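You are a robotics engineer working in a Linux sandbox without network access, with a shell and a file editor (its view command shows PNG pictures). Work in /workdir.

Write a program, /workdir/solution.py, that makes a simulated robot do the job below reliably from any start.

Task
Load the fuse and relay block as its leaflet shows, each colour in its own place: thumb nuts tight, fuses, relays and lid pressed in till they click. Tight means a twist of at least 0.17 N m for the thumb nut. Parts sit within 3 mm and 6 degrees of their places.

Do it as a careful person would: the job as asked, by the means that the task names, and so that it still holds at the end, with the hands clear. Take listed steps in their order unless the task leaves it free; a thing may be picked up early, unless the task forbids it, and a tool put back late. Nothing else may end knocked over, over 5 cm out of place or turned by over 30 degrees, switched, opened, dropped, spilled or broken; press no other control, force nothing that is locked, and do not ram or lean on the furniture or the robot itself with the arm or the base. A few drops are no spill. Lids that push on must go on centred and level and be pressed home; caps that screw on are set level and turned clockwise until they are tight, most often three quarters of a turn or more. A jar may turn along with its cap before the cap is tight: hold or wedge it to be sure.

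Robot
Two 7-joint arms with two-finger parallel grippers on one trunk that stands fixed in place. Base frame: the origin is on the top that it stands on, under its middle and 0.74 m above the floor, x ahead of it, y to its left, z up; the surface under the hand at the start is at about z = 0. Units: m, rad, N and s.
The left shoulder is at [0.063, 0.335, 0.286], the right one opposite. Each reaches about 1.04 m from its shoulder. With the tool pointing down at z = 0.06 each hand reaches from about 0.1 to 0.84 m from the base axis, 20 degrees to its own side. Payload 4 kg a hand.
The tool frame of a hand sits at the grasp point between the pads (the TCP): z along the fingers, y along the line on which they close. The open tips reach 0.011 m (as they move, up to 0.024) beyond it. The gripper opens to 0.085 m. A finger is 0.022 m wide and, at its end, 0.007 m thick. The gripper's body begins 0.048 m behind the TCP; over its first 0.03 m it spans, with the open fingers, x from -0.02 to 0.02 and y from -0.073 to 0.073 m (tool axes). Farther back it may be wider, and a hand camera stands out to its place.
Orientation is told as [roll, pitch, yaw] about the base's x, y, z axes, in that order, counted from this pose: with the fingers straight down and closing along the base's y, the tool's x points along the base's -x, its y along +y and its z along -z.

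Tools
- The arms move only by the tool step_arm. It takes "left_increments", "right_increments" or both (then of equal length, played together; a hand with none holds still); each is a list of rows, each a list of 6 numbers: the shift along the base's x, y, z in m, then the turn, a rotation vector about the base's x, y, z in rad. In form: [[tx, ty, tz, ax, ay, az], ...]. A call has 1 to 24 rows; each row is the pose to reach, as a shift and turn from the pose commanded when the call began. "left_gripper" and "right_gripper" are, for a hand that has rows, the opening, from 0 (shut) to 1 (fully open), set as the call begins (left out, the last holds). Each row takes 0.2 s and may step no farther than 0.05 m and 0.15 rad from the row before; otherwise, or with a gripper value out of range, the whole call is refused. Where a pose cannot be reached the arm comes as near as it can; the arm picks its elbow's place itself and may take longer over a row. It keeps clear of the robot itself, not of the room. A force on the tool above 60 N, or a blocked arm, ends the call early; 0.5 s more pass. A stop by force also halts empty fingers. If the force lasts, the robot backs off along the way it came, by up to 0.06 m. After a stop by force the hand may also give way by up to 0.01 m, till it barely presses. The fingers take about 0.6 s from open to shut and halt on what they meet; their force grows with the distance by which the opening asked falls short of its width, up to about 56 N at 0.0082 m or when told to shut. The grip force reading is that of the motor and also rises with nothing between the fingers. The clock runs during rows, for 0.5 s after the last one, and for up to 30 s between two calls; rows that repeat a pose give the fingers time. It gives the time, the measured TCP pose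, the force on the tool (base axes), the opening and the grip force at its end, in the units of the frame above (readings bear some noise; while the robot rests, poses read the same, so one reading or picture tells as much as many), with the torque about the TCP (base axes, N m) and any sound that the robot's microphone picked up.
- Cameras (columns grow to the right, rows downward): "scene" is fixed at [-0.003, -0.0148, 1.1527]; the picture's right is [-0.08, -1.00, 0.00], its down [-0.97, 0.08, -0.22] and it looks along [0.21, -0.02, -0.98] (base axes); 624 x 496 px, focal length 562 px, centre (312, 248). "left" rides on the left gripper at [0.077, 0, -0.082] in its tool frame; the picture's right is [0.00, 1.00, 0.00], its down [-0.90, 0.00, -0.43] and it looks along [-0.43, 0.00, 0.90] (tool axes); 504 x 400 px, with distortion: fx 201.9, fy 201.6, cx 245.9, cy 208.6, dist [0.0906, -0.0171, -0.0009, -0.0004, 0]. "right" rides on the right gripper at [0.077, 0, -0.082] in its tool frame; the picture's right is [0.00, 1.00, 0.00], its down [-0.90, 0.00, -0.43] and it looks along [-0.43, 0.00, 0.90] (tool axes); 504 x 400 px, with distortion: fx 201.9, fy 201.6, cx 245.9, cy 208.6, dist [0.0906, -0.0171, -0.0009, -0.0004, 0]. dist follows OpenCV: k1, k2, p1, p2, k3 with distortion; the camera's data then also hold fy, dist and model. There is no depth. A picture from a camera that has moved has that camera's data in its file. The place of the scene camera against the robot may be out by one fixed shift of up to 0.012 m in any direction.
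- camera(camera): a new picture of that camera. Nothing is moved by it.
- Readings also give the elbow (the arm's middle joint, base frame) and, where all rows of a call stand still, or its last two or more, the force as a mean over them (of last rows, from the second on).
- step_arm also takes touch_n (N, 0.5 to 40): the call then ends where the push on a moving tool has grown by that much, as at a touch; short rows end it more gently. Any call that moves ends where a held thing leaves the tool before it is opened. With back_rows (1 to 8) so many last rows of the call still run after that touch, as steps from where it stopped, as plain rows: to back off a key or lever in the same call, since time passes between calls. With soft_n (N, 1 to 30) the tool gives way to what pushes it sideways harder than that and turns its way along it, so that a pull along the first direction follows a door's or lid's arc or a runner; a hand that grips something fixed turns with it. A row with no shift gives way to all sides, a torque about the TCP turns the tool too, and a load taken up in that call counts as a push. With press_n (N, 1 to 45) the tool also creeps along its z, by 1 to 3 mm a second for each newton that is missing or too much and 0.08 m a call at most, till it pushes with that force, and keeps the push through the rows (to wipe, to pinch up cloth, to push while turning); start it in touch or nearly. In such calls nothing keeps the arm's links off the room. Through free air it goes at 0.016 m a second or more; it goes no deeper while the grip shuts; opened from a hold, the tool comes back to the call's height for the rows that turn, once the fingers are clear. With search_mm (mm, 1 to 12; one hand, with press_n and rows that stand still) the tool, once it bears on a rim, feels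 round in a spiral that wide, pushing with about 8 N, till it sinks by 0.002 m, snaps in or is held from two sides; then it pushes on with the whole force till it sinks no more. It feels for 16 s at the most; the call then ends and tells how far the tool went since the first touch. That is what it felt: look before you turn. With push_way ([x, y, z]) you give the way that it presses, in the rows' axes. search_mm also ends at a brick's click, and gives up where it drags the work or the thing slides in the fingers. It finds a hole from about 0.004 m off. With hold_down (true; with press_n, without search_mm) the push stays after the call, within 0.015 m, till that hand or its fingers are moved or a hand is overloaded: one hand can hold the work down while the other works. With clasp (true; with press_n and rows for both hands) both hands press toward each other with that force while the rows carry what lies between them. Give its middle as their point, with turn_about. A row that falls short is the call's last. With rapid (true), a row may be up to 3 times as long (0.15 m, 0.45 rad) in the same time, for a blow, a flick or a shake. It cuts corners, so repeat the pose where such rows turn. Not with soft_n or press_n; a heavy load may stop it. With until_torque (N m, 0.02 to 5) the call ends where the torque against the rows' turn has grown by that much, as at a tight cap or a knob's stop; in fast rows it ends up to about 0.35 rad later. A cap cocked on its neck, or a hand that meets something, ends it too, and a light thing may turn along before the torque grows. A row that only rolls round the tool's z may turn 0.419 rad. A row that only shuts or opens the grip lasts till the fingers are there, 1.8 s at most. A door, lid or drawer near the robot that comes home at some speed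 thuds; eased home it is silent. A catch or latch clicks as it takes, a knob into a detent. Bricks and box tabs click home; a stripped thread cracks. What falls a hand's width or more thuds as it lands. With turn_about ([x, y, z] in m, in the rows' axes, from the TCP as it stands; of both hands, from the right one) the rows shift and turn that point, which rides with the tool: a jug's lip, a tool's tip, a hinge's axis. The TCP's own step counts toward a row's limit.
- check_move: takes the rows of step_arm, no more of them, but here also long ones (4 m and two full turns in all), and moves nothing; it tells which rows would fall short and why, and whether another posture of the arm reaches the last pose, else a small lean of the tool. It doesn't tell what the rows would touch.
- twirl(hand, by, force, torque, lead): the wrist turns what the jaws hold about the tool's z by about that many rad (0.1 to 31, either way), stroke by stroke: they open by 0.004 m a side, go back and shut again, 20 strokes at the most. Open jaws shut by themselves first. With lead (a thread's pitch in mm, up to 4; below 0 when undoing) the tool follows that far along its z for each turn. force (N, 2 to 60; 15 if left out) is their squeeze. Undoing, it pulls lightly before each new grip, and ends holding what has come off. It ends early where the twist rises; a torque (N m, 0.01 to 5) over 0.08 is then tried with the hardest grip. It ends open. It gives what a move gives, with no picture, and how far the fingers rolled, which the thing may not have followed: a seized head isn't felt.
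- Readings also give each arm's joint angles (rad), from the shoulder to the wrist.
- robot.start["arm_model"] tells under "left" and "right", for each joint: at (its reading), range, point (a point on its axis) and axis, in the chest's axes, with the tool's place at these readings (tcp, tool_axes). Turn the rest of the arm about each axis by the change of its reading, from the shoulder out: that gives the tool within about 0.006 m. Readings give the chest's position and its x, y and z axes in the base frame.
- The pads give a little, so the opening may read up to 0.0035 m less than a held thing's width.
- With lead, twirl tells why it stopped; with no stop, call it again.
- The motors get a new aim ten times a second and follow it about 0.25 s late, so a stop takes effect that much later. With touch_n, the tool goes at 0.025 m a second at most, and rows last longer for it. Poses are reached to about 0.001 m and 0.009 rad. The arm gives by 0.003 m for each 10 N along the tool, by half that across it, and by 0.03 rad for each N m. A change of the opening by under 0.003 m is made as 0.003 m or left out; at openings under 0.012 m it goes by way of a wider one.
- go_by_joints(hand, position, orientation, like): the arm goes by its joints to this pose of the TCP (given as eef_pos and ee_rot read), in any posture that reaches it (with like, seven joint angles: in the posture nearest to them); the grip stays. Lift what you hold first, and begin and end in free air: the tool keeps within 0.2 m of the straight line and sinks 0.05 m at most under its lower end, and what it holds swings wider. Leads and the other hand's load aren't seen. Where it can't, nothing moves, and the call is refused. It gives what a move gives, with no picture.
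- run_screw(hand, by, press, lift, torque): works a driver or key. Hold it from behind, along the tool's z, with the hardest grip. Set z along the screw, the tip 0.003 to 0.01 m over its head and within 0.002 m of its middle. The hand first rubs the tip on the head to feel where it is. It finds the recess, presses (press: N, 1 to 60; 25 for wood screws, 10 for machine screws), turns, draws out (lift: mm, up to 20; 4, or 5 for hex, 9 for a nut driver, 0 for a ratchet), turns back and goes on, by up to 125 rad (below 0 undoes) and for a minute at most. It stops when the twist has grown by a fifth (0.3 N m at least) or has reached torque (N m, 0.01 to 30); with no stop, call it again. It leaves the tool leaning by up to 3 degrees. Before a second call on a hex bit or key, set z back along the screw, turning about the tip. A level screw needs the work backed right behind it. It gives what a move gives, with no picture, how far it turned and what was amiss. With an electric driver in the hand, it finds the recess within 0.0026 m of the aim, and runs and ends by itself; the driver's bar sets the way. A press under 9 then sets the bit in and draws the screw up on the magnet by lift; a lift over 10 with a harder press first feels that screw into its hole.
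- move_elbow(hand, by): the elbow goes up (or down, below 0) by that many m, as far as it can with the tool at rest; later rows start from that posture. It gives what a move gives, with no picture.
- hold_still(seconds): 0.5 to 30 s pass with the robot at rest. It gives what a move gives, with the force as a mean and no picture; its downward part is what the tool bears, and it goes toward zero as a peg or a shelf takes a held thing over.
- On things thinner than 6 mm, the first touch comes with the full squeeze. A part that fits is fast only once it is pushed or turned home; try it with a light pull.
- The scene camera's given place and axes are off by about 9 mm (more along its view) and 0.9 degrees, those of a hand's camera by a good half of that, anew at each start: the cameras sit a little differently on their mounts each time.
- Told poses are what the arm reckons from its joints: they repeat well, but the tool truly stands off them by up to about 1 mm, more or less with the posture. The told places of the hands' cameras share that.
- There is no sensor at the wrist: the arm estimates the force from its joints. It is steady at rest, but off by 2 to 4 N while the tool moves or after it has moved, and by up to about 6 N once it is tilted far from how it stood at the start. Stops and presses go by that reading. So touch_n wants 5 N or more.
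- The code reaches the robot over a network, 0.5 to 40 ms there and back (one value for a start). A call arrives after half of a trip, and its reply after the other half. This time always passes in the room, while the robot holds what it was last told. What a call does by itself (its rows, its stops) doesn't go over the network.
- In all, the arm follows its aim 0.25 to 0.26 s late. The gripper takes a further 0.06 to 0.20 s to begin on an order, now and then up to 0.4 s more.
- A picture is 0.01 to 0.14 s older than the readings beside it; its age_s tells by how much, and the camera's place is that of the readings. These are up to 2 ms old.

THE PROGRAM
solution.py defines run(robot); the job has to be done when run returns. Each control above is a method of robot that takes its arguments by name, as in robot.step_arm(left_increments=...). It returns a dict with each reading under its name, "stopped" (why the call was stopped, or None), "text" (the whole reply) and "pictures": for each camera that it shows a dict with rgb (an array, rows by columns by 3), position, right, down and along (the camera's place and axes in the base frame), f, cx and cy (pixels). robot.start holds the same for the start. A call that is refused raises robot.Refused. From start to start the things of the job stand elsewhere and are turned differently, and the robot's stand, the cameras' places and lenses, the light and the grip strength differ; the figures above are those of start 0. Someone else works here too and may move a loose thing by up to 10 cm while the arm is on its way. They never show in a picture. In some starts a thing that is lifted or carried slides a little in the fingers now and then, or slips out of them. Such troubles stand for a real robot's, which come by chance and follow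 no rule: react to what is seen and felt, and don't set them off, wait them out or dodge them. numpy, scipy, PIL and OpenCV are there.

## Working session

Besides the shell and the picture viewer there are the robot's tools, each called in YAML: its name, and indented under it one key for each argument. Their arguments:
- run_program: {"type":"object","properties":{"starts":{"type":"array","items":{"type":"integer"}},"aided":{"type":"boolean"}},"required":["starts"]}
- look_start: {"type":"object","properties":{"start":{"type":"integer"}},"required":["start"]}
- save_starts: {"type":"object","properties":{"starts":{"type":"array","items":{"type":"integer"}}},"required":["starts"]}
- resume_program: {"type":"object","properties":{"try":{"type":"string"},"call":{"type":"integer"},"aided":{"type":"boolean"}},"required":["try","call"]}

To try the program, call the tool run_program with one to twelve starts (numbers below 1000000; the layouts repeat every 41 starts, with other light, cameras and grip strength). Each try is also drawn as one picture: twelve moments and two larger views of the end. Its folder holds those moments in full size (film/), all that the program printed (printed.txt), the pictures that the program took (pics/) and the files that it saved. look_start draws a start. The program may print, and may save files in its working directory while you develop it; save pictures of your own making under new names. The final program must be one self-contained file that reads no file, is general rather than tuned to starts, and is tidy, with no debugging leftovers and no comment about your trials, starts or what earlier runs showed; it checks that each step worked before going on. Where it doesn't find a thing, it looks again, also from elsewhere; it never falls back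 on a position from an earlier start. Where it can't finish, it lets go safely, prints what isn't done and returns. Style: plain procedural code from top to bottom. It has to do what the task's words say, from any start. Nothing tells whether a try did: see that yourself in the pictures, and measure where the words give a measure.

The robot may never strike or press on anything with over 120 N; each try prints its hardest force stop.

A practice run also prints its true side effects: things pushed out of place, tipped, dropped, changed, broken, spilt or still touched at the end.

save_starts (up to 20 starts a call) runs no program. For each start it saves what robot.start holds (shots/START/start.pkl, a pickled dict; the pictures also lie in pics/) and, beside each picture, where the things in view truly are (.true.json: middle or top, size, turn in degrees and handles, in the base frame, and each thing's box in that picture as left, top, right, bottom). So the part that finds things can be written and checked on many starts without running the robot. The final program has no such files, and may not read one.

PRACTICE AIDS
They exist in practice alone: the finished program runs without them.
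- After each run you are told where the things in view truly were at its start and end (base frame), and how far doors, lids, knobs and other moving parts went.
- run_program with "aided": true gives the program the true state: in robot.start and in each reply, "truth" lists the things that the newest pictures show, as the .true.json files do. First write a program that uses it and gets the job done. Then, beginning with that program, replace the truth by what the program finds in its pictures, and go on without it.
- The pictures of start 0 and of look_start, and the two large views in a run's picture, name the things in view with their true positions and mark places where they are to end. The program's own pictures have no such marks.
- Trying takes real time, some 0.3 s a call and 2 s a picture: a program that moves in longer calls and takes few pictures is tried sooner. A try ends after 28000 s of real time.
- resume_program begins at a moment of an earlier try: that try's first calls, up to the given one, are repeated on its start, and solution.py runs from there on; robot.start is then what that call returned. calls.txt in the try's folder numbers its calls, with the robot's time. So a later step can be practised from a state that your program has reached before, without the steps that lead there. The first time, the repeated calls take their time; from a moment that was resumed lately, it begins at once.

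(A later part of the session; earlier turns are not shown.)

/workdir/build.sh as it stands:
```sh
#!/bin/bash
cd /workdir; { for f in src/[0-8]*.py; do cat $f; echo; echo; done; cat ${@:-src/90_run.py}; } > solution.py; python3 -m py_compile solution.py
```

```bash
cd /workdir && ls && wc -l solution.py src/*.py
```

```text
__pycache__
an.sh
build.sh
chk.py
colchk.py
cols.npy
conf.py
corr0_right.npy
crop.py
ds.py
ed.py
final_a.py
final_b.py
hs.py
ins.py
lg.py
lid.sh
m2.py
mkset.py
mkset2.py
mont.py
moved.py
mv.py
off.py
offl.py
p1.py
p2.py
p3.py
p4.py
p5.py
p6.py
p7.py
p8.py
p9.py
pics
res.sh
runs
seg.sh
sets
shots
slips.py
solution.py
spot.py
spot2.py
src
start0
steps.py
t1.py
t10.py
t11.py
t12.py
t13.py
t14.py
t15.py
t16.py
t17.py
t18.py
t19.py
t2.py
t20.py
t21.py
t22.py
t23.py
t24.py
t25.py
t26.py
t27.py
t28.py
t29.py
t3.py
t30.py
t31.py
t32.py
t33.py
t34.py
t35.py
t36.py
t37.py
t38.py
t39.py
t4.py
t40.py
t41.py
t42.py
t43.py
t44.py
t45.py
t46.py
t47.py
t48.py
t49.py
t5.py
t50.py
t51.py
t52.py
t53.py
t54.py
t55.py
t56.py
t57.py
t58.py
t59.py
t6.py
t60.py
t61.py
t62.py
t63.py
t64.py
t65.py
t66.py
t67.py
t68.py
t69.py
t7.py
t70.py
t71.py
t72.py
t73.py
t74.py
t75.py
t8.py
t80.py
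t81.py
t9.py
takes.py
tl.py
v
vis.py
w.py
zz.py
  2016 solution.py
   120 src/00_head.py
    81 src/10_geometry.py
   119 src/20_clearance.py
   193 src/30_motion.py
   133 src/40_camera.py
   154 src/45_block.py
    96 src/50_shapes.py
   295 src/55_fit.py
    72 src/60_leaflet.py
   240 src/65_grips.py
   232 src/70_handling.py
   167 src/80_fitting.py
    90 src/90_run.py
    37 src/x_base.py
    20 src/x_drop.py
    16 src/x_e10.py
     6 src/x_e11.py
    17 src/x_e12.py
    13 src/x_e13.py
    35 src/x_e2.py
    23 src/x_e3.py
    19 src/x_e4.py
    50 src/x_e5.py
    18 src/x_e6.py
    45 src/x_e7.py
    15 src/x_e8.py
    15 src/x_e9.py
    41 src/x_h.py
    20 src/x_lid.py
    90 src/x_log.py
    10 src/x_move.py
    14 src/x_res.py
    12 src/x_run.py
    26 src/x_stack.py
     1 src/x_stock.py
  4551 total
```

```bash
cd /workdir && ./build.sh && diff solution.py final_b.py; awk 'length>128' solution.py | head; cat src/70_handling.py
```

```text
1583c1583
<     heights = SEARCH_HEIGHTS.get(part["kind"], (0.009, 0.02, 0.03, 0.054, 0.07, 0.085, 0.098))
---
>     heights = SEARCH_HEIGHTS.get(part["kind"], (0.009, 0.02, 0.03, 0.054))
# ---------------------------------------------------------------- taking things and setting them down

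def lose(part, near, dropped=False):
    part.update(pose=None, near=near, dropped=dropped or part["dropped"], laid_out=False)


def hard_to_read(part):
    """Whether a thing leans or lies on something, so that its pose is less sure."""
    position, rotation = part["pose"]
    if part["kind"] == "lid":
        return position[2] > PROPPED_LID_Z
    support, lowest = support_at(position), place(part["pose"], part_outline(part["kind"]))[:, 2].min()
    return support >= DECK_Z or lowest > support + 0.004 or np.abs(rotation[2]).max() < 0.97


def close_ups(robot, target, count, distances=(0.19, 0.25)):
    """Pictures of a place from nearby, from ways that differ."""
    circle = np.radians(np.arange(0, 360, 30)) + RANDOM.uniform(0, 0.5)
    bearing, elevation, spin, distance = combinations(circle, np.radians([50, 65, 80]), [0, np.pi], distances)
    candidates = looking_at(target, distance, bearing, elevation, spin)
    points = plane((target, np.eye(3)), 0.04, 0.04, 0.02).reshape(-1, 3)
    poses = {hand: free_for_looking(hand, candidates) for hand in HANDS}
    quality = {hand: np.sqrt(sight_quality(poses[hand], points) + 1e-4).mean(1) / (1 + strain(hand, poses[hand]))
               for hand in HANDS if len(poses[hand][0])}
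    if not quality:
        return []
    hand, views = max(quality, key=lambda name: np.sort(quality[name])[-12:].sum()), []
    ways = unit(chain(poses[hand], (CAMERA_IN_TOOL, CAMERA_AXES))[0] - target)
    for _ in range(count + 2):
        k = int(quality[hand].argmax())
        quality[hand] *= ramp(length(ways - ways[k]), 0, 0.8)
        if len(views) < count and reach_out(robot, hand, pick_out(poses[hand], k), FULL_OPENING):
            views.append(snap(robot, hand))
    return views


def find_again(part, views):
    """Finds a small thing that may have been shoved a little; if the views don't show it, it is left where it was."""
    known, part["pose"] = part["pose"], None
    search([part], views, known[0], (0.06, 0.06), (0.009, 0.02))
    if not part["pose"] or length(part["pose"][0] - known[0]) < 0.004:
        part["pose"] = known


def look_closer(robot, part):
    """Takes a close look at a thing and, if it has fallen, at what it may have hit."""
    views = close_ups(robot, part["pose"][0], 3)
    for other in others_near(part, part["pose"][0], 0.08 * part["dropped"], 0):
        if not other["done"] and other["kind"] not in SEARCH_HEIGHTS:
            find_again(other, views)
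    pose, _, fill = fit_thing(part, views, part_boxes(part)[0][0])
    if fill > 0.3:
        part["pose"] = pose
    elif fill < -0.1:
        lose(part, part["pose"][0])


def look_for(robot, part):
    """Looks for a thing that isn't where it was: close by, and then all over the top."""
    heights = SEARCH_HEIGHTS.get(part["kind"], (0.009, 0.02, 0.03, 0.054, 0.07, 0.085, 0.098))
    near, unsure = part.pop("near", None), part["dropped"]
    if near is not None and part["kind"] == "lid":
        views = close_ups(robot, near * [1, 1, 0] + 0.08 * Z, 5, (0.27, 0.32))
        propped = lid_by_handle(part, views, near)
        if propped and propped[0][2] > PROPPED_LID_Z:
            part["pose"] = propped
        else:
            search([part], views, near, (0.28, 0.28), heights)
    elif near is not None:
        near = near * [1, 1, 0] + (support_at(near) + 0.015) * Z
        search([part], close_ups(robot, near, 3), near, (0.17, 0.17), heights)
    if not part["pose"]:
        for hand in HANDS:
            park(robot, hand)
        middle, unsure = block["left"][0] + TOP_MIDDLE, True
        search([part], survey(robot, middle, (0.36, 0.66), 0.006), middle, (0.39, 0.59), heights, FAINT)
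    if part["pose"] and unsure and part["kind"] != "lid":
        look_closer(robot, part)


def still_there(part, view):
    """Checks a thing's pose in a close view, and improves it. A poor view doesn't count against a
    thing that has been looked for once and found in the same place."""
    pose, fill = refit(part, view, part["pose"])
    if part["kind"] == "lid" and hard_to_read(part) and fill > 0.04:
        return True
    if part["kind"] in PLUGS and abs(pose[1][2, 2]) < 0.8:
        end_for_end, other_fill = refit(part, view, chain(pose, (PIN_LENGTH * Z, UPSIDE_DOWN)))
        if other_fill > max(fill + 0.12, 0.45):
            part["pose"] = end_for_end
            return False
    shift, angle = gap_between(pose, part["pose"])
    doubted = part.pop("doubted", None)
    if fill > 0.04 and shift < 0.005 + spread_for(part["kind"])[0] / 20 and angle < 0.25:
        part["pose"] = pose
    elif doubted is None or length(doubted - part["pose"][0]) > 0.005:
        part["doubted"] = part["pose"][0]
        lose(part, part["pose"][0])
    return part["pose"] is not None


def rise(robot, hand, height, width=None):
    return go_straight(robot, hand, shifted(tool_pose(hand), height * Z), width, pace=0.02)


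def lower(robot, hand, goal, pace=0.003):
    """Lowers the hand to the goal, or till it touches something. Gives how far it stayed above the goal."""
    go_straight(robot, hand, goal, pace=pace, touch_n=7)
    return tool_pose(hand)[0][2] - goal[0][2]


def still_held(robot, hand):
    """Checks the grip. If the thing is gone, it is marked as lost and the hand is drawn up."""
    if -0.0045 < opening(hand) - held[hand]["width"] < 0.004:
        return True
    lose(held.pop(hand)["part"], tool_pose(hand)[0], dropped=True)
    rise(robot, hand, HOVER, opening(hand) + 0.015)
    return False


def take(robot, part, plan):
    """Goes over a thing, looks at it again, and lifts it. Tells whether it is in the hand."""
    hand, wide, goal = plan["hand"], plan["width"] + 2 * plan["gap"], tools_for(part["pose"], plan)
    if not reach_out(robot, hand, shifted(goal, HOVER * Z), wide, goal) or not still_there(part, snap(robot, hand)):
        return False
    goal = tools_for(part["pose"], plan)
    setbacks.append((hand, goal))
    if room((goal[0][None], goal[1][None]), wide, obstacles(part))[0] < -0.001:
        return False
    go_straight(robot, hand, shifted(goal, HOVER * Z))
    if lower(robot, hand, goal) > 0.003:
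        rise(robot, hand, HOVER)
        lose(part, part["pose"][0])
        return False
    if now["stopped"]:
        rise(robot, hand, 0.001)
    set_fingers(robot, hand, 0)
    position, rotation = invert((plan["position"], plan["rotation"]))
    position = position + (goal[0] - tool_pose(hand)[0]) @ goal[1] * [1, 0, 1]
    held[hand] = {"part": part, "pose": (position, rotation), "width": plan["width"],
                  "lay": plan["spot"][1] if "spot" in plan else part["pose"][1]}
    part.update(dropped=hard_to_read(part), pose=None, laid_out=False)
    if not still_held(robot, hand):
        return False
    if go_straight(robot, hand, shifted(tool_pose(hand), 0.012 * Z), pace=0.004, touch_n=25) and still_held(robot, hand):
        let_go(robot, hand, plan["gap"])
        lose(part, part["pose"][0], dropped=True)
    if hand in held:
        rise(robot, hand, HOVER - 0.012)
        if still_held(robot, hand):
            setbacks.pop()
    return hand in held


def carry(robot, hand, goal, height):
    """Takes the held thing to so high over the tool pose given. Tells whether it got there."""
    there = travel(robot, hand, shifted(goal, height * Z), None, goal)
    return still_held(robot, hand) and there


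def let_go(robot, hand, gap):
    """Opens the fingers and draws them up; the thing is taken to be where the hand had it."""
    entry = held.pop(hand)
    entry["part"]["pose"] = chain(tool_pose(hand), entry["pose"])
    set_fingers(robot, hand, opening(hand) + 2 * gap)
    rise(robot, hand, HOVER)


def set_down(robot, hand, spot):
    """Lays the held thing on the top and sees how it has come to lie. Tells whether the hand is empty."""
    part, goal = held[hand]["part"], chain(spot, invert(held[hand]["pose"]))
    if not carry(robot, hand, goal, HOVER):
        return hand not in held
    lower(robot, hand, shifted(goal, 0.0003 * Z))
    let_go(robot, hand, 0.006)
    part["dropped"] |= length(spot[1][2] * [0, 1, 1] if part["kind"] in PLUGS else spot[1][2, :2]) > 0.1
    part["pose"] = spot
    if part["dropped"]:
        lose(part, spot[0])
    else:
        still_there(part, snap(robot, hand))
    part["laid_out"] = True
    return True


def put_aside(robot, hand):
    """Lays the held thing on a free spot, turned as near to its usual way as the grip allows."""
    entry = held[hand]
    part, grip = entry["part"], dict(zip(("position", "rotation"), invert(entry["pose"])))
    points = bare_spots(part)
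    spot, yaws = combinations(np.arange(len(points)), np.arange(12) * np.pi / 6)
    poses = resting(part["kind"], points[spot, 0], points[spot, 1], about_z(yaws) @ entry["lay"])
    tools = tools_for(poses, grip)
    cost = (strain(hand, tools) + 3 * length(poses[0] - tool_pose(hand)[0])
            + tightness(room(tools, entry["width"] + 0.012, obstacles())))
    for k in np.argsort(cost)[:40:8]:
        if hand in held:
            set_down(robot, hand, pick_out(poses, k))
    if hand in held:
        lower(robot, hand, shifted(tool_pose(hand), -tool_pose(hand)[0][2] * Z))
        let_go(robot, hand, 0.006)
        lose(part, part["pose"][0], dropped=True)


def lay_out(robot, part, seat):
    """Moves a thing to where it can be taken for fitting; where the grip would be awkward, it is first
    pushed clear. Tells whether there was a way to try."""
    plan = staging_plan(part, seat)
    if not plan:
        return False
    awkward = plan["gap"] < 0.008 or (plan["endwise"] and part["kind"] == "fuse") or part["tries"] > 6
    if awkward and part["tries"] % 3 and support_at(part["pose"][0]) < DECK_Z and nudge(robot, part):
        return True
    if take(robot, part, plan) and not set_down(robot, plan["hand"], plan["spot"]):
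        put_aside(robot, plan["hand"])
    return True


def nudge(robot, part):
    """Pushes a thing that no grip can take toward open space. Tells whether there was a way to try."""
    plan = nudge_plan(part)
    if plan:
        hand, start, stroke = plan
        if reach_out(robot, hand, shifted(start, HOVER * Z), 0.0, start):
            if lower(robot, hand, start) < 0.002:
                go_straight(robot, hand, shifted(start, stroke), pace=0.003, touch_n=9)
            way = tool_pose(hand)[0] - start[0]
            go_straight(robot, hand, shifted(tool_pose(hand), -0.003 * unit(stroke)))
            rise(robot, hand, HOVER)
            lose(part, part["pose"][0] + way, dropped=True)
            setbacks.append((hand, start))
    return bool(plan)
```

```bash
cd /workdir && cat src/80_fitting.py src/90_run.py
```

```text
# ---------------------------------------------------------------- fitting things into the block

def seat_pose(frame, place_in_block, height, flip=0.0):
    x, y, yaw = place_in_block
    return chain(frame, (np.array([x, y, height]), about_z(yaw + flip)))


def push(robot, hand, home):
    """Presses down ever harder, giving way sideways so that nothing jams, till something has
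    snapped in with the tool at the height given. Tells whether it has."""
    for force in (15, 24, 32, 39, 45, None):
        if force:
            step(robot, hand, np.zeros((10, 6)), press_n=force, soft_n=2, push_way=[0, 0, -1])
        else:
            step(robot, hand, np.outer(np.arange(1, 4) * -0.001, [0, 0, 1, 0, 0, 0]))
        proud = tool_pose(hand)[0][2] - home
        if now["snapped"] and abs(proud) < 0.003:
            return True
        if now["stopped"] or proud < -0.003:
            break
    return False


def ease_off(robot, hand):
    """Takes the push off the tool."""
    for _ in range(4):
        force = now[hand + "_contact_force"][2]
        if force > 5:
            step(robot, hand, [[0, 0, force / 3200, 0, 0, 0]])


def press_in(robot, hand, part, home):
    """Presses a fuse, relay or lid that stands in its place home with the shut fingertips, if need be
    with the other hand too. Tells whether it has snapped in."""
    top = home[0] + (part_outline(part["kind"])[:, 2].max() + tip_reach(0) - 0.001) * Z
    for hand in (hand, OTHER[hand], hand):
        tools = np.array([top] * 2), home[1] @ about_z(np.array([0, np.pi])) @ TOOL_DOWN
        cost = strain(hand, tools) + 0.2 * length(turn_of(tools[1] @ tool_pose(hand)[1].T))
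        goal = pick_out(tools, cost.argmin())
        if np.isfinite(cost.min()) and reach_out(robot, hand, shifted(goal, 0.03 * Z), 0.0, goal):
            proud = lower(robot, hand, shifted(goal, -0.004 * Z)) - 0.004
            stands = now["stopped"] and -0.002 < proud < 0.011
            done = stands and push(robot, hand, top[2])
            ease_off(robot, hand)
            rise(robot, hand, 0.03)
            if done or not stands:
                return bool(done)
    return False


def tighten(robot, hand, height):
    """Runs the held thumb nut down its stud till, after two turns or more, the twist has twice risen to the torque
    asked. Each round begins at this height, which keeps the fingertips off the main fuse. Tells whether it is tight."""
    start, wide = tool_pose(hand)[0] * [1, 1, 0] + height * Z, held[hand]["width"] + 0.012
    rolled = stops = misses = 0
    for _ in range(12):
        rolled += note(robot.twirl(hand=hand, by=12, force=15, torque=NUT_TORQUE, lead=NUT_PITCH_MM)).get("fingers rolled", 0)
        stops = stops + 1 if rolled > 4 * np.pi and "rose to the torque" in (now["stopped"] or "") else 0
        misses = misses + 1 if opening(hand) < 0.012 else 0
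        if stops == 2 or misses == 3:
            break
        if misses:
            set_fingers(robot, hand, wide)
        lower(robot, hand, (start, tool_pose(hand)[1]))
    return stops == 2


def feel_way_in(robot, hand, goal):
    """Lowers the held thing into its place, feeling round where it bears on a rim. Pins are pushed on
    into their contacts, and a nut is let centre itself on its stud. Tells whether the thing is in."""
    kind = held[hand]["part"]["kind"]

    def short():
        return tool_pose(hand)[0][2] - goal[0][2]

    def settle():
        if kind == "thumb nut":
            step(robot, hand, np.zeros((6, 6)), press_n=7, soft_n=2)
        elif kind in PLUGS and 0.0015 < short() < 0.008:
            go_straight(robot, hand, shifted(tool_pose(hand), -(short() + 0.004) * Z), pace=0.0015, touch_n=13)

    if lower(robot, hand, shifted(goal, (ENTRY[kind] + 0.006) * Z)) > 0.002:
        return False
    lower(robot, hand, goal, 0.0015)
    settle()
    if short() > (0.0022 if kind == "thumb nut" else 0.003):
        step(robot, hand, np.zeros((2, 6)), press_n=9, search_mm=4, push_way=[0, 0, -1])
        settle()
    return short() < 0.0035 or now["snapped"]


def set_in(robot, hand, place_in_block, flip):
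    """Takes the held thing to its place in the block and makes it fast there. Tells whether it is."""
    part = held[hand]["part"]
    kind = part["kind"]
    home = seat_pose(block[hand], place_in_block, HOME_Z[kind], flip)
    pressed = chain(home, invert(held[hand]["pose"]))
    goal, height = shifted(pressed, (LET_GO_Z[kind] - HOME_Z[kind]) * Z), HOVER + (0.02 if kind == "lid" else 0)
    if not carry(robot, hand, goal, height):
        return False
    now["snapped"] = False
    if not feel_way_in(robot, hand, goal):
        setbacks.append((hand, goal))
        ease_off(robot, hand)
        rise(robot, hand, height)
        still_held(robot, hand)
        return False
    if not still_held(robot, hand):
        return False
    done = kind == "main fuse" or (kind == "lid" and push(robot, hand, pressed[0][2]))
    ease_off(robot, hand)
    if kind == "thumb nut":
        done = tighten(robot, hand, goal[0][2])
    let_go(robot, hand, 0.0035)
    if not done and kind != "thumb nut":
        done = press_in(robot, hand, part, home)
    if done:
        part.update(pose=home, done=True)
    else:
        lose(part, home[0], dropped=True)
    return done


def fit_one(robot, kind, colour, place_in_block):
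    """Fits a thing of this kind and colour at this place. Tells whether it is fast there."""
    seat = seat_pose(block["left"], place_in_block, LET_GO_Z[kind])
    good = grips(kind)["value"].max() - (4.2 if kind == "fuse" else 2.2)
    setbacks.clear()
    for _ in range(40):
        loose = [part for part in parts if (part["kind"], part["colour"]) == (kind, colour) and not part["done"]]
        for part in loose:
            if not part["pose"] and ("near" in part or not any(other["pose"] for other in loose)):
                look_for(robot, part)
        options = [(part, direct_plans(part, seat)) for part in loose if part["pose"]]
        if not options:
            continue
        part, plans = max(options, key=lambda option: (option[1][0]["value"] if option[1] else -9) - option[0]["tries"]
                          + 20 * (option[0]["laid_out"] or option[0]["dropped"]))
        part["tries"] += 1
        if part["tries"] == 1 and kind != "lid" and may_lean(part, part["pose"]):
            look_closer(robot, part)
            continue
        if hard_to_read(part):
            plans = []
        if (not plans or plans[0]["value"] < good - 1.5 * part["laid_out"]) and lay_out(robot, part, seat):
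            continue
        if not plans:
            if not nudge(robot, part):
                make_room(robot, part)
        elif take(robot, part, plans[0]):
            if set_in(robot, plans[0]["hand"], place_in_block, plans[0]["turn"]):
                return True
            if plans[0]["hand"] in held:
                put_aside(robot, plans[0]["hand"])
    return False


def make_room(robot, part):
    """Moves the nearest loose neighbour of a thing that can't be got at; without one, the thing is seen afresh."""
    others = [other for other in parts if other is not part and other["pose"] and not other["done"]
              and other["kind"] != "rack" and length(other["pose"][0] - part["pose"][0]) < 0.06 + spread_for(other["kind"])[0]]
    for other in sorted(others, key=lambda other: length(other["pose"][0] - part["pose"][0])):
        if lay_out(robot, other, seat_pose(block["left"], (0, 0, 0), LET_GO_Z[other["kind"]] + 0.06)) or nudge(robot, other):
            if not other["pose"]:
                look_for(robot, other)
            return
    lose(part, part["pose"][0])
# ---------------------------------------------------------------- the job

def add_parts(sorts):
    added = [{"kind": kind, "colour": colour, "pose": None, "tries": 0, "dropped": False, "laid_out": False, "done": False}
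             for kind, colour in sorts]
    parts.extend(added)
    return added


def find_and_calibrate(robot):
    """Finds the block and calibrates both hands' cameras on it. Gives the pictures taken, or None."""
    views = [view_of(name, picture) for name, picture in robot.start["pictures"].items()]
    fixtures["unseen"] = [box(flat_pose(0.75, 0, 0), (0, 0, 0), (0.25, 0.8, 0.15))]
    for hand in HANDS:
        park(robot, hand)
    guess = find_block(views + [snap(robot, "scene")])
    if guess is None:
        guess = find_block(survey(robot, 0.3 * X, (0.15, 0.4), 0.02))
    if guess is None:
        return None
    del fixtures["unseen"]
    set_block_boxes(guess)
    set_leaflet_boxes(usual_board(guess))
    fixtures["wall"] = [box(guess, TOP_MIDDLE + (TOP_HALF[0] + 0.1) * X, (0.1, 1, 1))]
    views = []
    for hand in HANDS:
        taken = calibrate(robot, hand, guess) or calibrate(robot, hand, guess)
        park(robot, hand)
        if not taken:
            return None
        views += taken
    rotation = Rotation.from_matrix([block[hand][1] for hand in HANDS]).mean().as_matrix()
    block.update({hand: (block[hand][0], rotation) for hand in HANDS})
    set_block_boxes(block["left"])
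    return views


def take_stock(robot, views):
    """Finds racks, lid, leaflet and parts. Gives the leaflet's colours, or None."""
    middle = block["left"][0] + TOP_MIDDLE
    views = views + survey(robot, middle, (0.36, 0.66), 0.006)
    board = find_leaflet(views)
    for kind, colour, count in (("rack", "wood", 2), ("lid", "grey", 1)):
        search(add_parts([(kind, colour)] * count), views, middle, (0.39, 0.59), SEARCH_HEIGHTS[kind])
    small = ([("main fuse", "orange")] + [("thumb nut", "red")] * 2 + [("fuse", colour) for colour in FUSE_COLOURS * 2]
             + [("relay", colour) for colour in RELAY_COLOURS * 2])
    search(add_parts(small), views, middle, (0.39, 0.59), (0.009, 0.02), FAINT)
    return read_leaflet(robot, board)


def load_block(robot):
    """Goes through the leaflet's steps, striking each off the list of what is undone."""
    views = find_and_calibrate(robot)
    colours = views and take_stock(robot, views)
    if not colours:
        print("The leaflet could not be read." if views else "The block was not found.")
        return
    steps = ([("main fuse", "orange", (*np.mean(STUDS, 0), np.pi / 2))] + [("thumb nut", "red", (*stud, 0)) for stud in STUDS]
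             + [("fuse", colour, (*pocket, np.pi / 2)) for colour, pocket in zip(colours, FUSE_POCKETS)]
             + [("relay", colour, (*pocket, 0)) for colour, pocket in zip(colours[len(FUSE_POCKETS):], RELAY_POCKETS)]
             + [("lid", "grey", (0, 0, np.pi / 2))])
    undone[:] = [f"{colour} {kind}" for kind, colour, _ in steps]
    for kind, colour, place_in_block in steps:
        if not fit_one(robot, kind, colour, place_in_block):
            return
        undone.pop(0)


def withdraw(robot):
    """Lays down whatever the hands still hold, and takes them away."""
    for hand in list(held):
        put_aside(robot, hand)
    for hand in HANDS:
        park(robot, hand)


def run(robot):
    for state in (now, shoulder, mount, white, block, fixtures, parts, setbacks, held):
        state.clear()
    undone[:] = ["the whole job"]
    note(robot.start)
    for hand in HANDS:
        points = robot.start["arm_model"][hand]["point"]
        shoulder[hand] = np.array([*points[0][:2], points[1][2]]) + robot.start["chest position"]
    for stage in (load_block, withdraw):
        try:
            stage(robot)
        except Exception as trouble:
            print(f"Gave up on {stage.__name__}: {trouble!r}")
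    print("Not done: " + ", ".join(undone) if undone else "The block is loaded and its lid is on.")
```

```bash
cd /workdir && ls runs | tail -20; ls runs/050*320* | head -20; grep -n -i "pop" runs/050*320*/trace.txt | head; grep -l -i "heard: pop" runs/0[34]*/trace.txt runs/050*/trace.txt 2>/dev/null | head -20; sed -n 1,60p src/30_motion.py
```

```text
047_start1009
047_start1010
047_start1011
048_start1004
049_start1012
049_start1013
049_start1014
049_start1015
049_start1016
049_start1017
049_start1018
049_start1019
049_start1020
049_start1021
049_start1022
049_start1023
050_start300
050_start305
050_start310
050_start320
calls.txt
film
film.png
log.pkl
pics
printed.txt
solution.py
trace.txt
views000.pkl
views001.pkl
views002.pkl
views003.pkl
views004.pkl
views005.pkl
views006.pkl
views007.pkl
views008.pkl
views009.pkl
views010.pkl
views011.pkl
runs/041_start124/trace.txt
runs/041_start150/trace.txt
runs/042_start79/trace.txt
runs/044_start177/trace.txt
# ---------------------------------------------------------------- motion

def note(reply):
    sound = reply["text"].partition("heard:")[2].partition("\n")[0]
    now.update(reply, snapped=now.get("snapped") or "snap" in sound or "click" in sound)
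    return reply


def rows_for(start, poses):
    """Poses as rows: shifts and turns from the start, the turns running on past half a circle."""
    turns, last = turn_of(poses[1] @ start[1].T), np.zeros(3)
    for k, vector in enumerate(turns):
        turns[k] = last = min((vector + n * 2 * np.pi * unit(vector) for n in (-1, 0, 1)),
                              key=lambda option: length(option - last))
    return np.hstack([poses[0] - start[0], turns])


def straight(start, end, count=None):
    shift, angle = gap_between(start, end)
    count = count or int(max(shift / 0.008, angle / 0.03)) + 1
    share = np.arange(1, count + 1)[:, None] / count
    return start[0] + share * (end[0] - start[0]), turn(share * turn_of(end[1] @ start[1].T)) @ start[1]


def joined(*paths):
    return np.concatenate([path[0] for path in paths]), np.concatenate([path[1] for path in paths])


def step(robot, hand, rows, width=None, **options):
    options[hand + "_increments"] = np.asarray(rows, float).tolist()
    if width is not None:
        options[hand + "_gripper"] = float(np.clip(width / FULL_OPENING, 0, 1))
    return note(robot.step_arm(**options))


def follow(robot, hand, path, width=None, pace=0.045, **options):
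    """Plays a finely divided path in as few rows as the pace allows. Tells why it stopped, if it did."""
    while len(path[0]):
        fine = rows_for(tool_pose(hand), path)
        rows, last, k = [], np.zeros(6), 0
        while k < len(fine) and len(rows) < 24 and length(last[3:]) < 2.6:
            excess = np.maximum(length(fine[k:, :3] - last[:3]) / pace, length(fine[k:, 3:] - last[3:]) / 0.145)
            if excess[0] > 1:
                last = last + (fine[k] - last) / (excess[0] + 0.01)
            else:
                k += int(np.argmax(excess > 1)) or len(excess)
                last = fine[k - 1]
            rows.append(last)
        reply = step(robot, hand, rows, width, **options)
        if reply["stopped"]:
            return reply["stopped"]
        path = pick_out(path, slice(k, None))
    return None


def go_straight(robot, hand, pose, width=None, pace=0.045, **options):
    start = tool_pose(hand)
    shift, angle = gap_between(start, pose)
    count = int(max(shift / pace, angle / 0.145) * 1.02) + 1
    return follow(robot, hand, straight(start, pose, count), width, pace, **options)
```

```bash
cd /workdir && (time timeout 560 python3 t81.py loose) 2>&1 | tail -50
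```

```text
300   250 orange main fuse on green fuse loose [ 396. -305.   10.] 30 -> ok
300  2143 blue fuse on purple relay loose [446.  64.  27.] 90 -> ok
300  2408 yellow fuse on black relay loose [ 343. -334.   27.] 90 -> ok
300  2577 red fuse on yellow fuse loose [ 451. -340.   14.] 90 -> ok
300  2737 green fuse on purple relay loose [447.  67.  27.] 90 -> ok
300  2909 yellow fuse on black relay loose [ 332. -331.   27.] 90 -> ok
300  3070 blue fuse on purple relay loose [448.  71.  27.] 90 -> ok
305  2352 blue fuse on red fuse loose [ 309. -449.   14.] 90 -> ok
305  2564 yellow fuse on red fuse loose [ 343. -460.    5.] 90 -> ok
305  2710 red fuse on black relay loose [432. -52.   5.] 90 -> ok
305  3090 yellow fuse on purple relay loose [ 350. -141.   30.] 90 -> ok
305  3324 black relay on black relay loose [474. -71.  33.] 90 -> ok
305  3541 purple relay on black relay loose [475. -66.  33.] 90 -> ok
305  3779 teal relay on black relay loose [473. -77.  33.] 90 -> ok
310   241 orange main fuse on red thumb nut loose [203. 186.  32.] 0 -> ok
310   387 red thumb nut on black relay loose [ 483. -109.   35.] 0 -> ok
310  2636 blue fuse on green fuse loose [ 219. -172.    8.] 64 -> ok
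310  3378 yellow fuse on purple relay loose [ 151. -126.   27.] 90 -> ok
310  7574 black relay on teal relay loose [ 324. -123.   33.] 90 -> ok
310  7849 purple relay on teal relay loose [ 319. -111.   33.] 90 -> ok
310  8127 teal relay on black relay loose [ 603. -196.   33.] 90 -> ok
320  2888 blue fuse on yellow fuse loose [ 612. -350.   14.] 90 -> ok
320  5462 purple relay on teal relay loose [121.  34.  33.] 90 -> ok
320  5733 teal relay on black relay loose [208. -95.  33.] 90 -> ok
152.72383880615234

real	2m33.133s
user	2m43.004s
sys	0m1.458s
```

```bash
cd /workdir && for r in 041_start124 041_start150 042_start79 044_start177; do echo == $r; grep -n -i -B6 -A6 "heard: pop" runs/$r/trace.txt | cut -c1-260; done; grep -h -o "heard: .*" runs/04[1-5]*/trace.txt runs/050*/trace.txt | cut -c1-40 | sed 's/[0-9.]//g' | sort | uniq -c | sort -rn | head -20
```

```text
== 041_start124
206-[1690 c772] == grey lid [0.0, 0.0]
207-[1690 c772]   take left direct [391.2, 233.0, 36.0] up[0.0, 0.0, 1.0] v3.0 w14 gap8 tilt0
208-[1698 c777]     refit [-2.8, -2.0, 0.0] 1.8deg fill 0.72 
209-[1708 c784]     held: seen [0, 0, 0] 0mrad 
210-[1715 c786]     in [-1.2, 0.3, 0.2]
211-[1725 c790]     push from 1.4 to -0.6 F [-0.5, -0.4, 36.0] drift [-0.4, 0.3] 0.007
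212:[1730 c794]       step p [318.1, -33.4, 150.7] F [-1.0, -2.0, 0.9] w 21.3 | heard: pop
213-[1734 c796] cpu 94.1397
== 041_start150
228-[1880 c886]   looked for grey lid [498.2, 379.5, 36.0] up[0.0, 0.0, 1.0] None 
229-[1880 c886]   take left direct [498.2, 379.5, 36.0] up[0.0, 0.0, 1.0] v3.0 w14 gap8 tilt0
230-[1885 c889]     refit [-0.4, 0.1, 0.0] 0.6deg fill 0.74 true-bel [-0.8, 0.3, 0.0] tilt 0 yaw -139.0
231-[1900 c897]     held: seen [0, 0, 0] 0mrad true-bel [0.2, 0.2, -0.2] tilt 0 yaw 90.0
232-[1906 c899]     in [-0.1, 0.3, 0.1]
233-[1914 c902]     push from 1.3 to -0.1 F [-0.5, 0.6, 30.6] drift [-0.5, 0.4] 0.01
234:[1918 c906]       step p [319.8, -34.2, 150.5] F [-0.5, 2.1, 0.9] w 21.1 | heard: pop
235-[1924 c908] cpu 106.5195
== 042_start79
7-[1891 c841]     in [3.2, -0.6, 3.5]
8-[1904 c847]   !push failed from 4.7 to 4.4 F [-1.3, 0.9, 49.7] drift [0.1, -0.2] 0.01
9-[1909 c851]   !lost grey lid [274.9, 210.7, 72.3] True
10-[1925 c866]   looked for grey lid [274.6, 212.7, 70.0] up[0.08, 0.05, 1.0] None 
11-[1925 c866]   take left stage [274.6, 212.7, 70.0] up[0.08, 0.05, 1.0] v3.9 w14 gap8 tilt18
12-[1932 c869]     refit [-3.0, -8.5, 0.0] 0.8deg fill 0.25 
13:[1938 c873]       step p [283.6, 208.4, 130.8] F [-0.4, -2.0, -3.8] w 14.0 | heard: pop
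14-[1939 c874]       step p [283.2, 208.6, 159.3] F [-0.1, -2.7, -3.2] w 0.0 | stopped in row 2 (left hand): the held thing left the tool
15-[1939 c874]   !lost grey lid [283.2, 208.6, 159.3] True
16-[1940 c875]   !take failed
17-[1956 c890]   looked for grey lid [276.6, 220.0, 74.6] up[-0.02, -0.02, 1.0] None 
18-[1956 c890]   take left stage [276.6, 220.0, 74.6] up[-0.02, -0.02, 1.0] v3.4 w14 gap8 tilt14
19-[1961 c893]     refit [-2.1, -0.6, 0.0] 0.7deg fill 0.17 
== 044_start177
66-[807 c256]     in [0.7, 0.1, -1.4]
67-[819 c266]   !lost green fuse [319.5, 260.1, 42.0] True
68-[848 c285]   closer [321.9, 260.7, 54.0] up[0.0, 0.0, -1.0] true-bel [-1.9, 0.3, -12.0] tilt 0 yaw -90.0
69-[848 c285]   looked for green fuse [321.9, 260.7, 54.0] up[0.0, 0.0, -1.0] None true-bel [-1.9, 0.3, -12.0] tilt 0 yaw -90.0
70-[848 c285]   take right stage [321.9, 260.7, 54.0] up[0.0, 0.0, -1.0] v2.9 w9 gap8 tilt0
71-[860 c289]     refit [-1.7, -0.1, 0.0] 0.8deg fill 0.69 true-bel [-0.2, 0.3, -12.0] tilt 0 yaw -90.0
72:[868 c294]       step p [319.8, 259.9, 114.8] F [-1.1, -1.3, 1.9] w 8.8 | heard: pop
73-[874 c297]       step p [454.0, 200.6, 50.0] F [-0.7, -2.3, 0.9] w 8.8 | stopped in row 12 (right hand): TOUCH
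74-[877 c299]   !lost green fuse [454.2, 199.8, 17.0] False
75-[877 c299]     set down True [454.2, 199.8, 17.0] None
76-[914 c319]   closer [463.8, 184.6, 4.5] up[1.0, 0.0, 0.0] true-bel [0.2, 1.4, 0.5] tilt 90 yaw -58.0
77-[914 c319]   looked for green fuse [463.8, 184.6, 4.5] up[1.0, 0.0, 0.0] None true-bel [0.2, 1.4, 0.5] tilt 90 yaw -58.0
78-[914 c319]   take left stage [463.8, 184.6, 4.5] up[1.0, 0.0, 0.0] v2.0 w29 gap8 tilt0
      4 heard: thud stopped in row  (left hand)
      4 heard: pop
      2 heard: snap stopped in row  (left hand)
      1 heard: thud stopped in row  (right han
      1 heard: thud stopped in row  (left hand
      1 heard: snap stopped in row  (right han
      1 heard: snap hardest press of base, trunk
```

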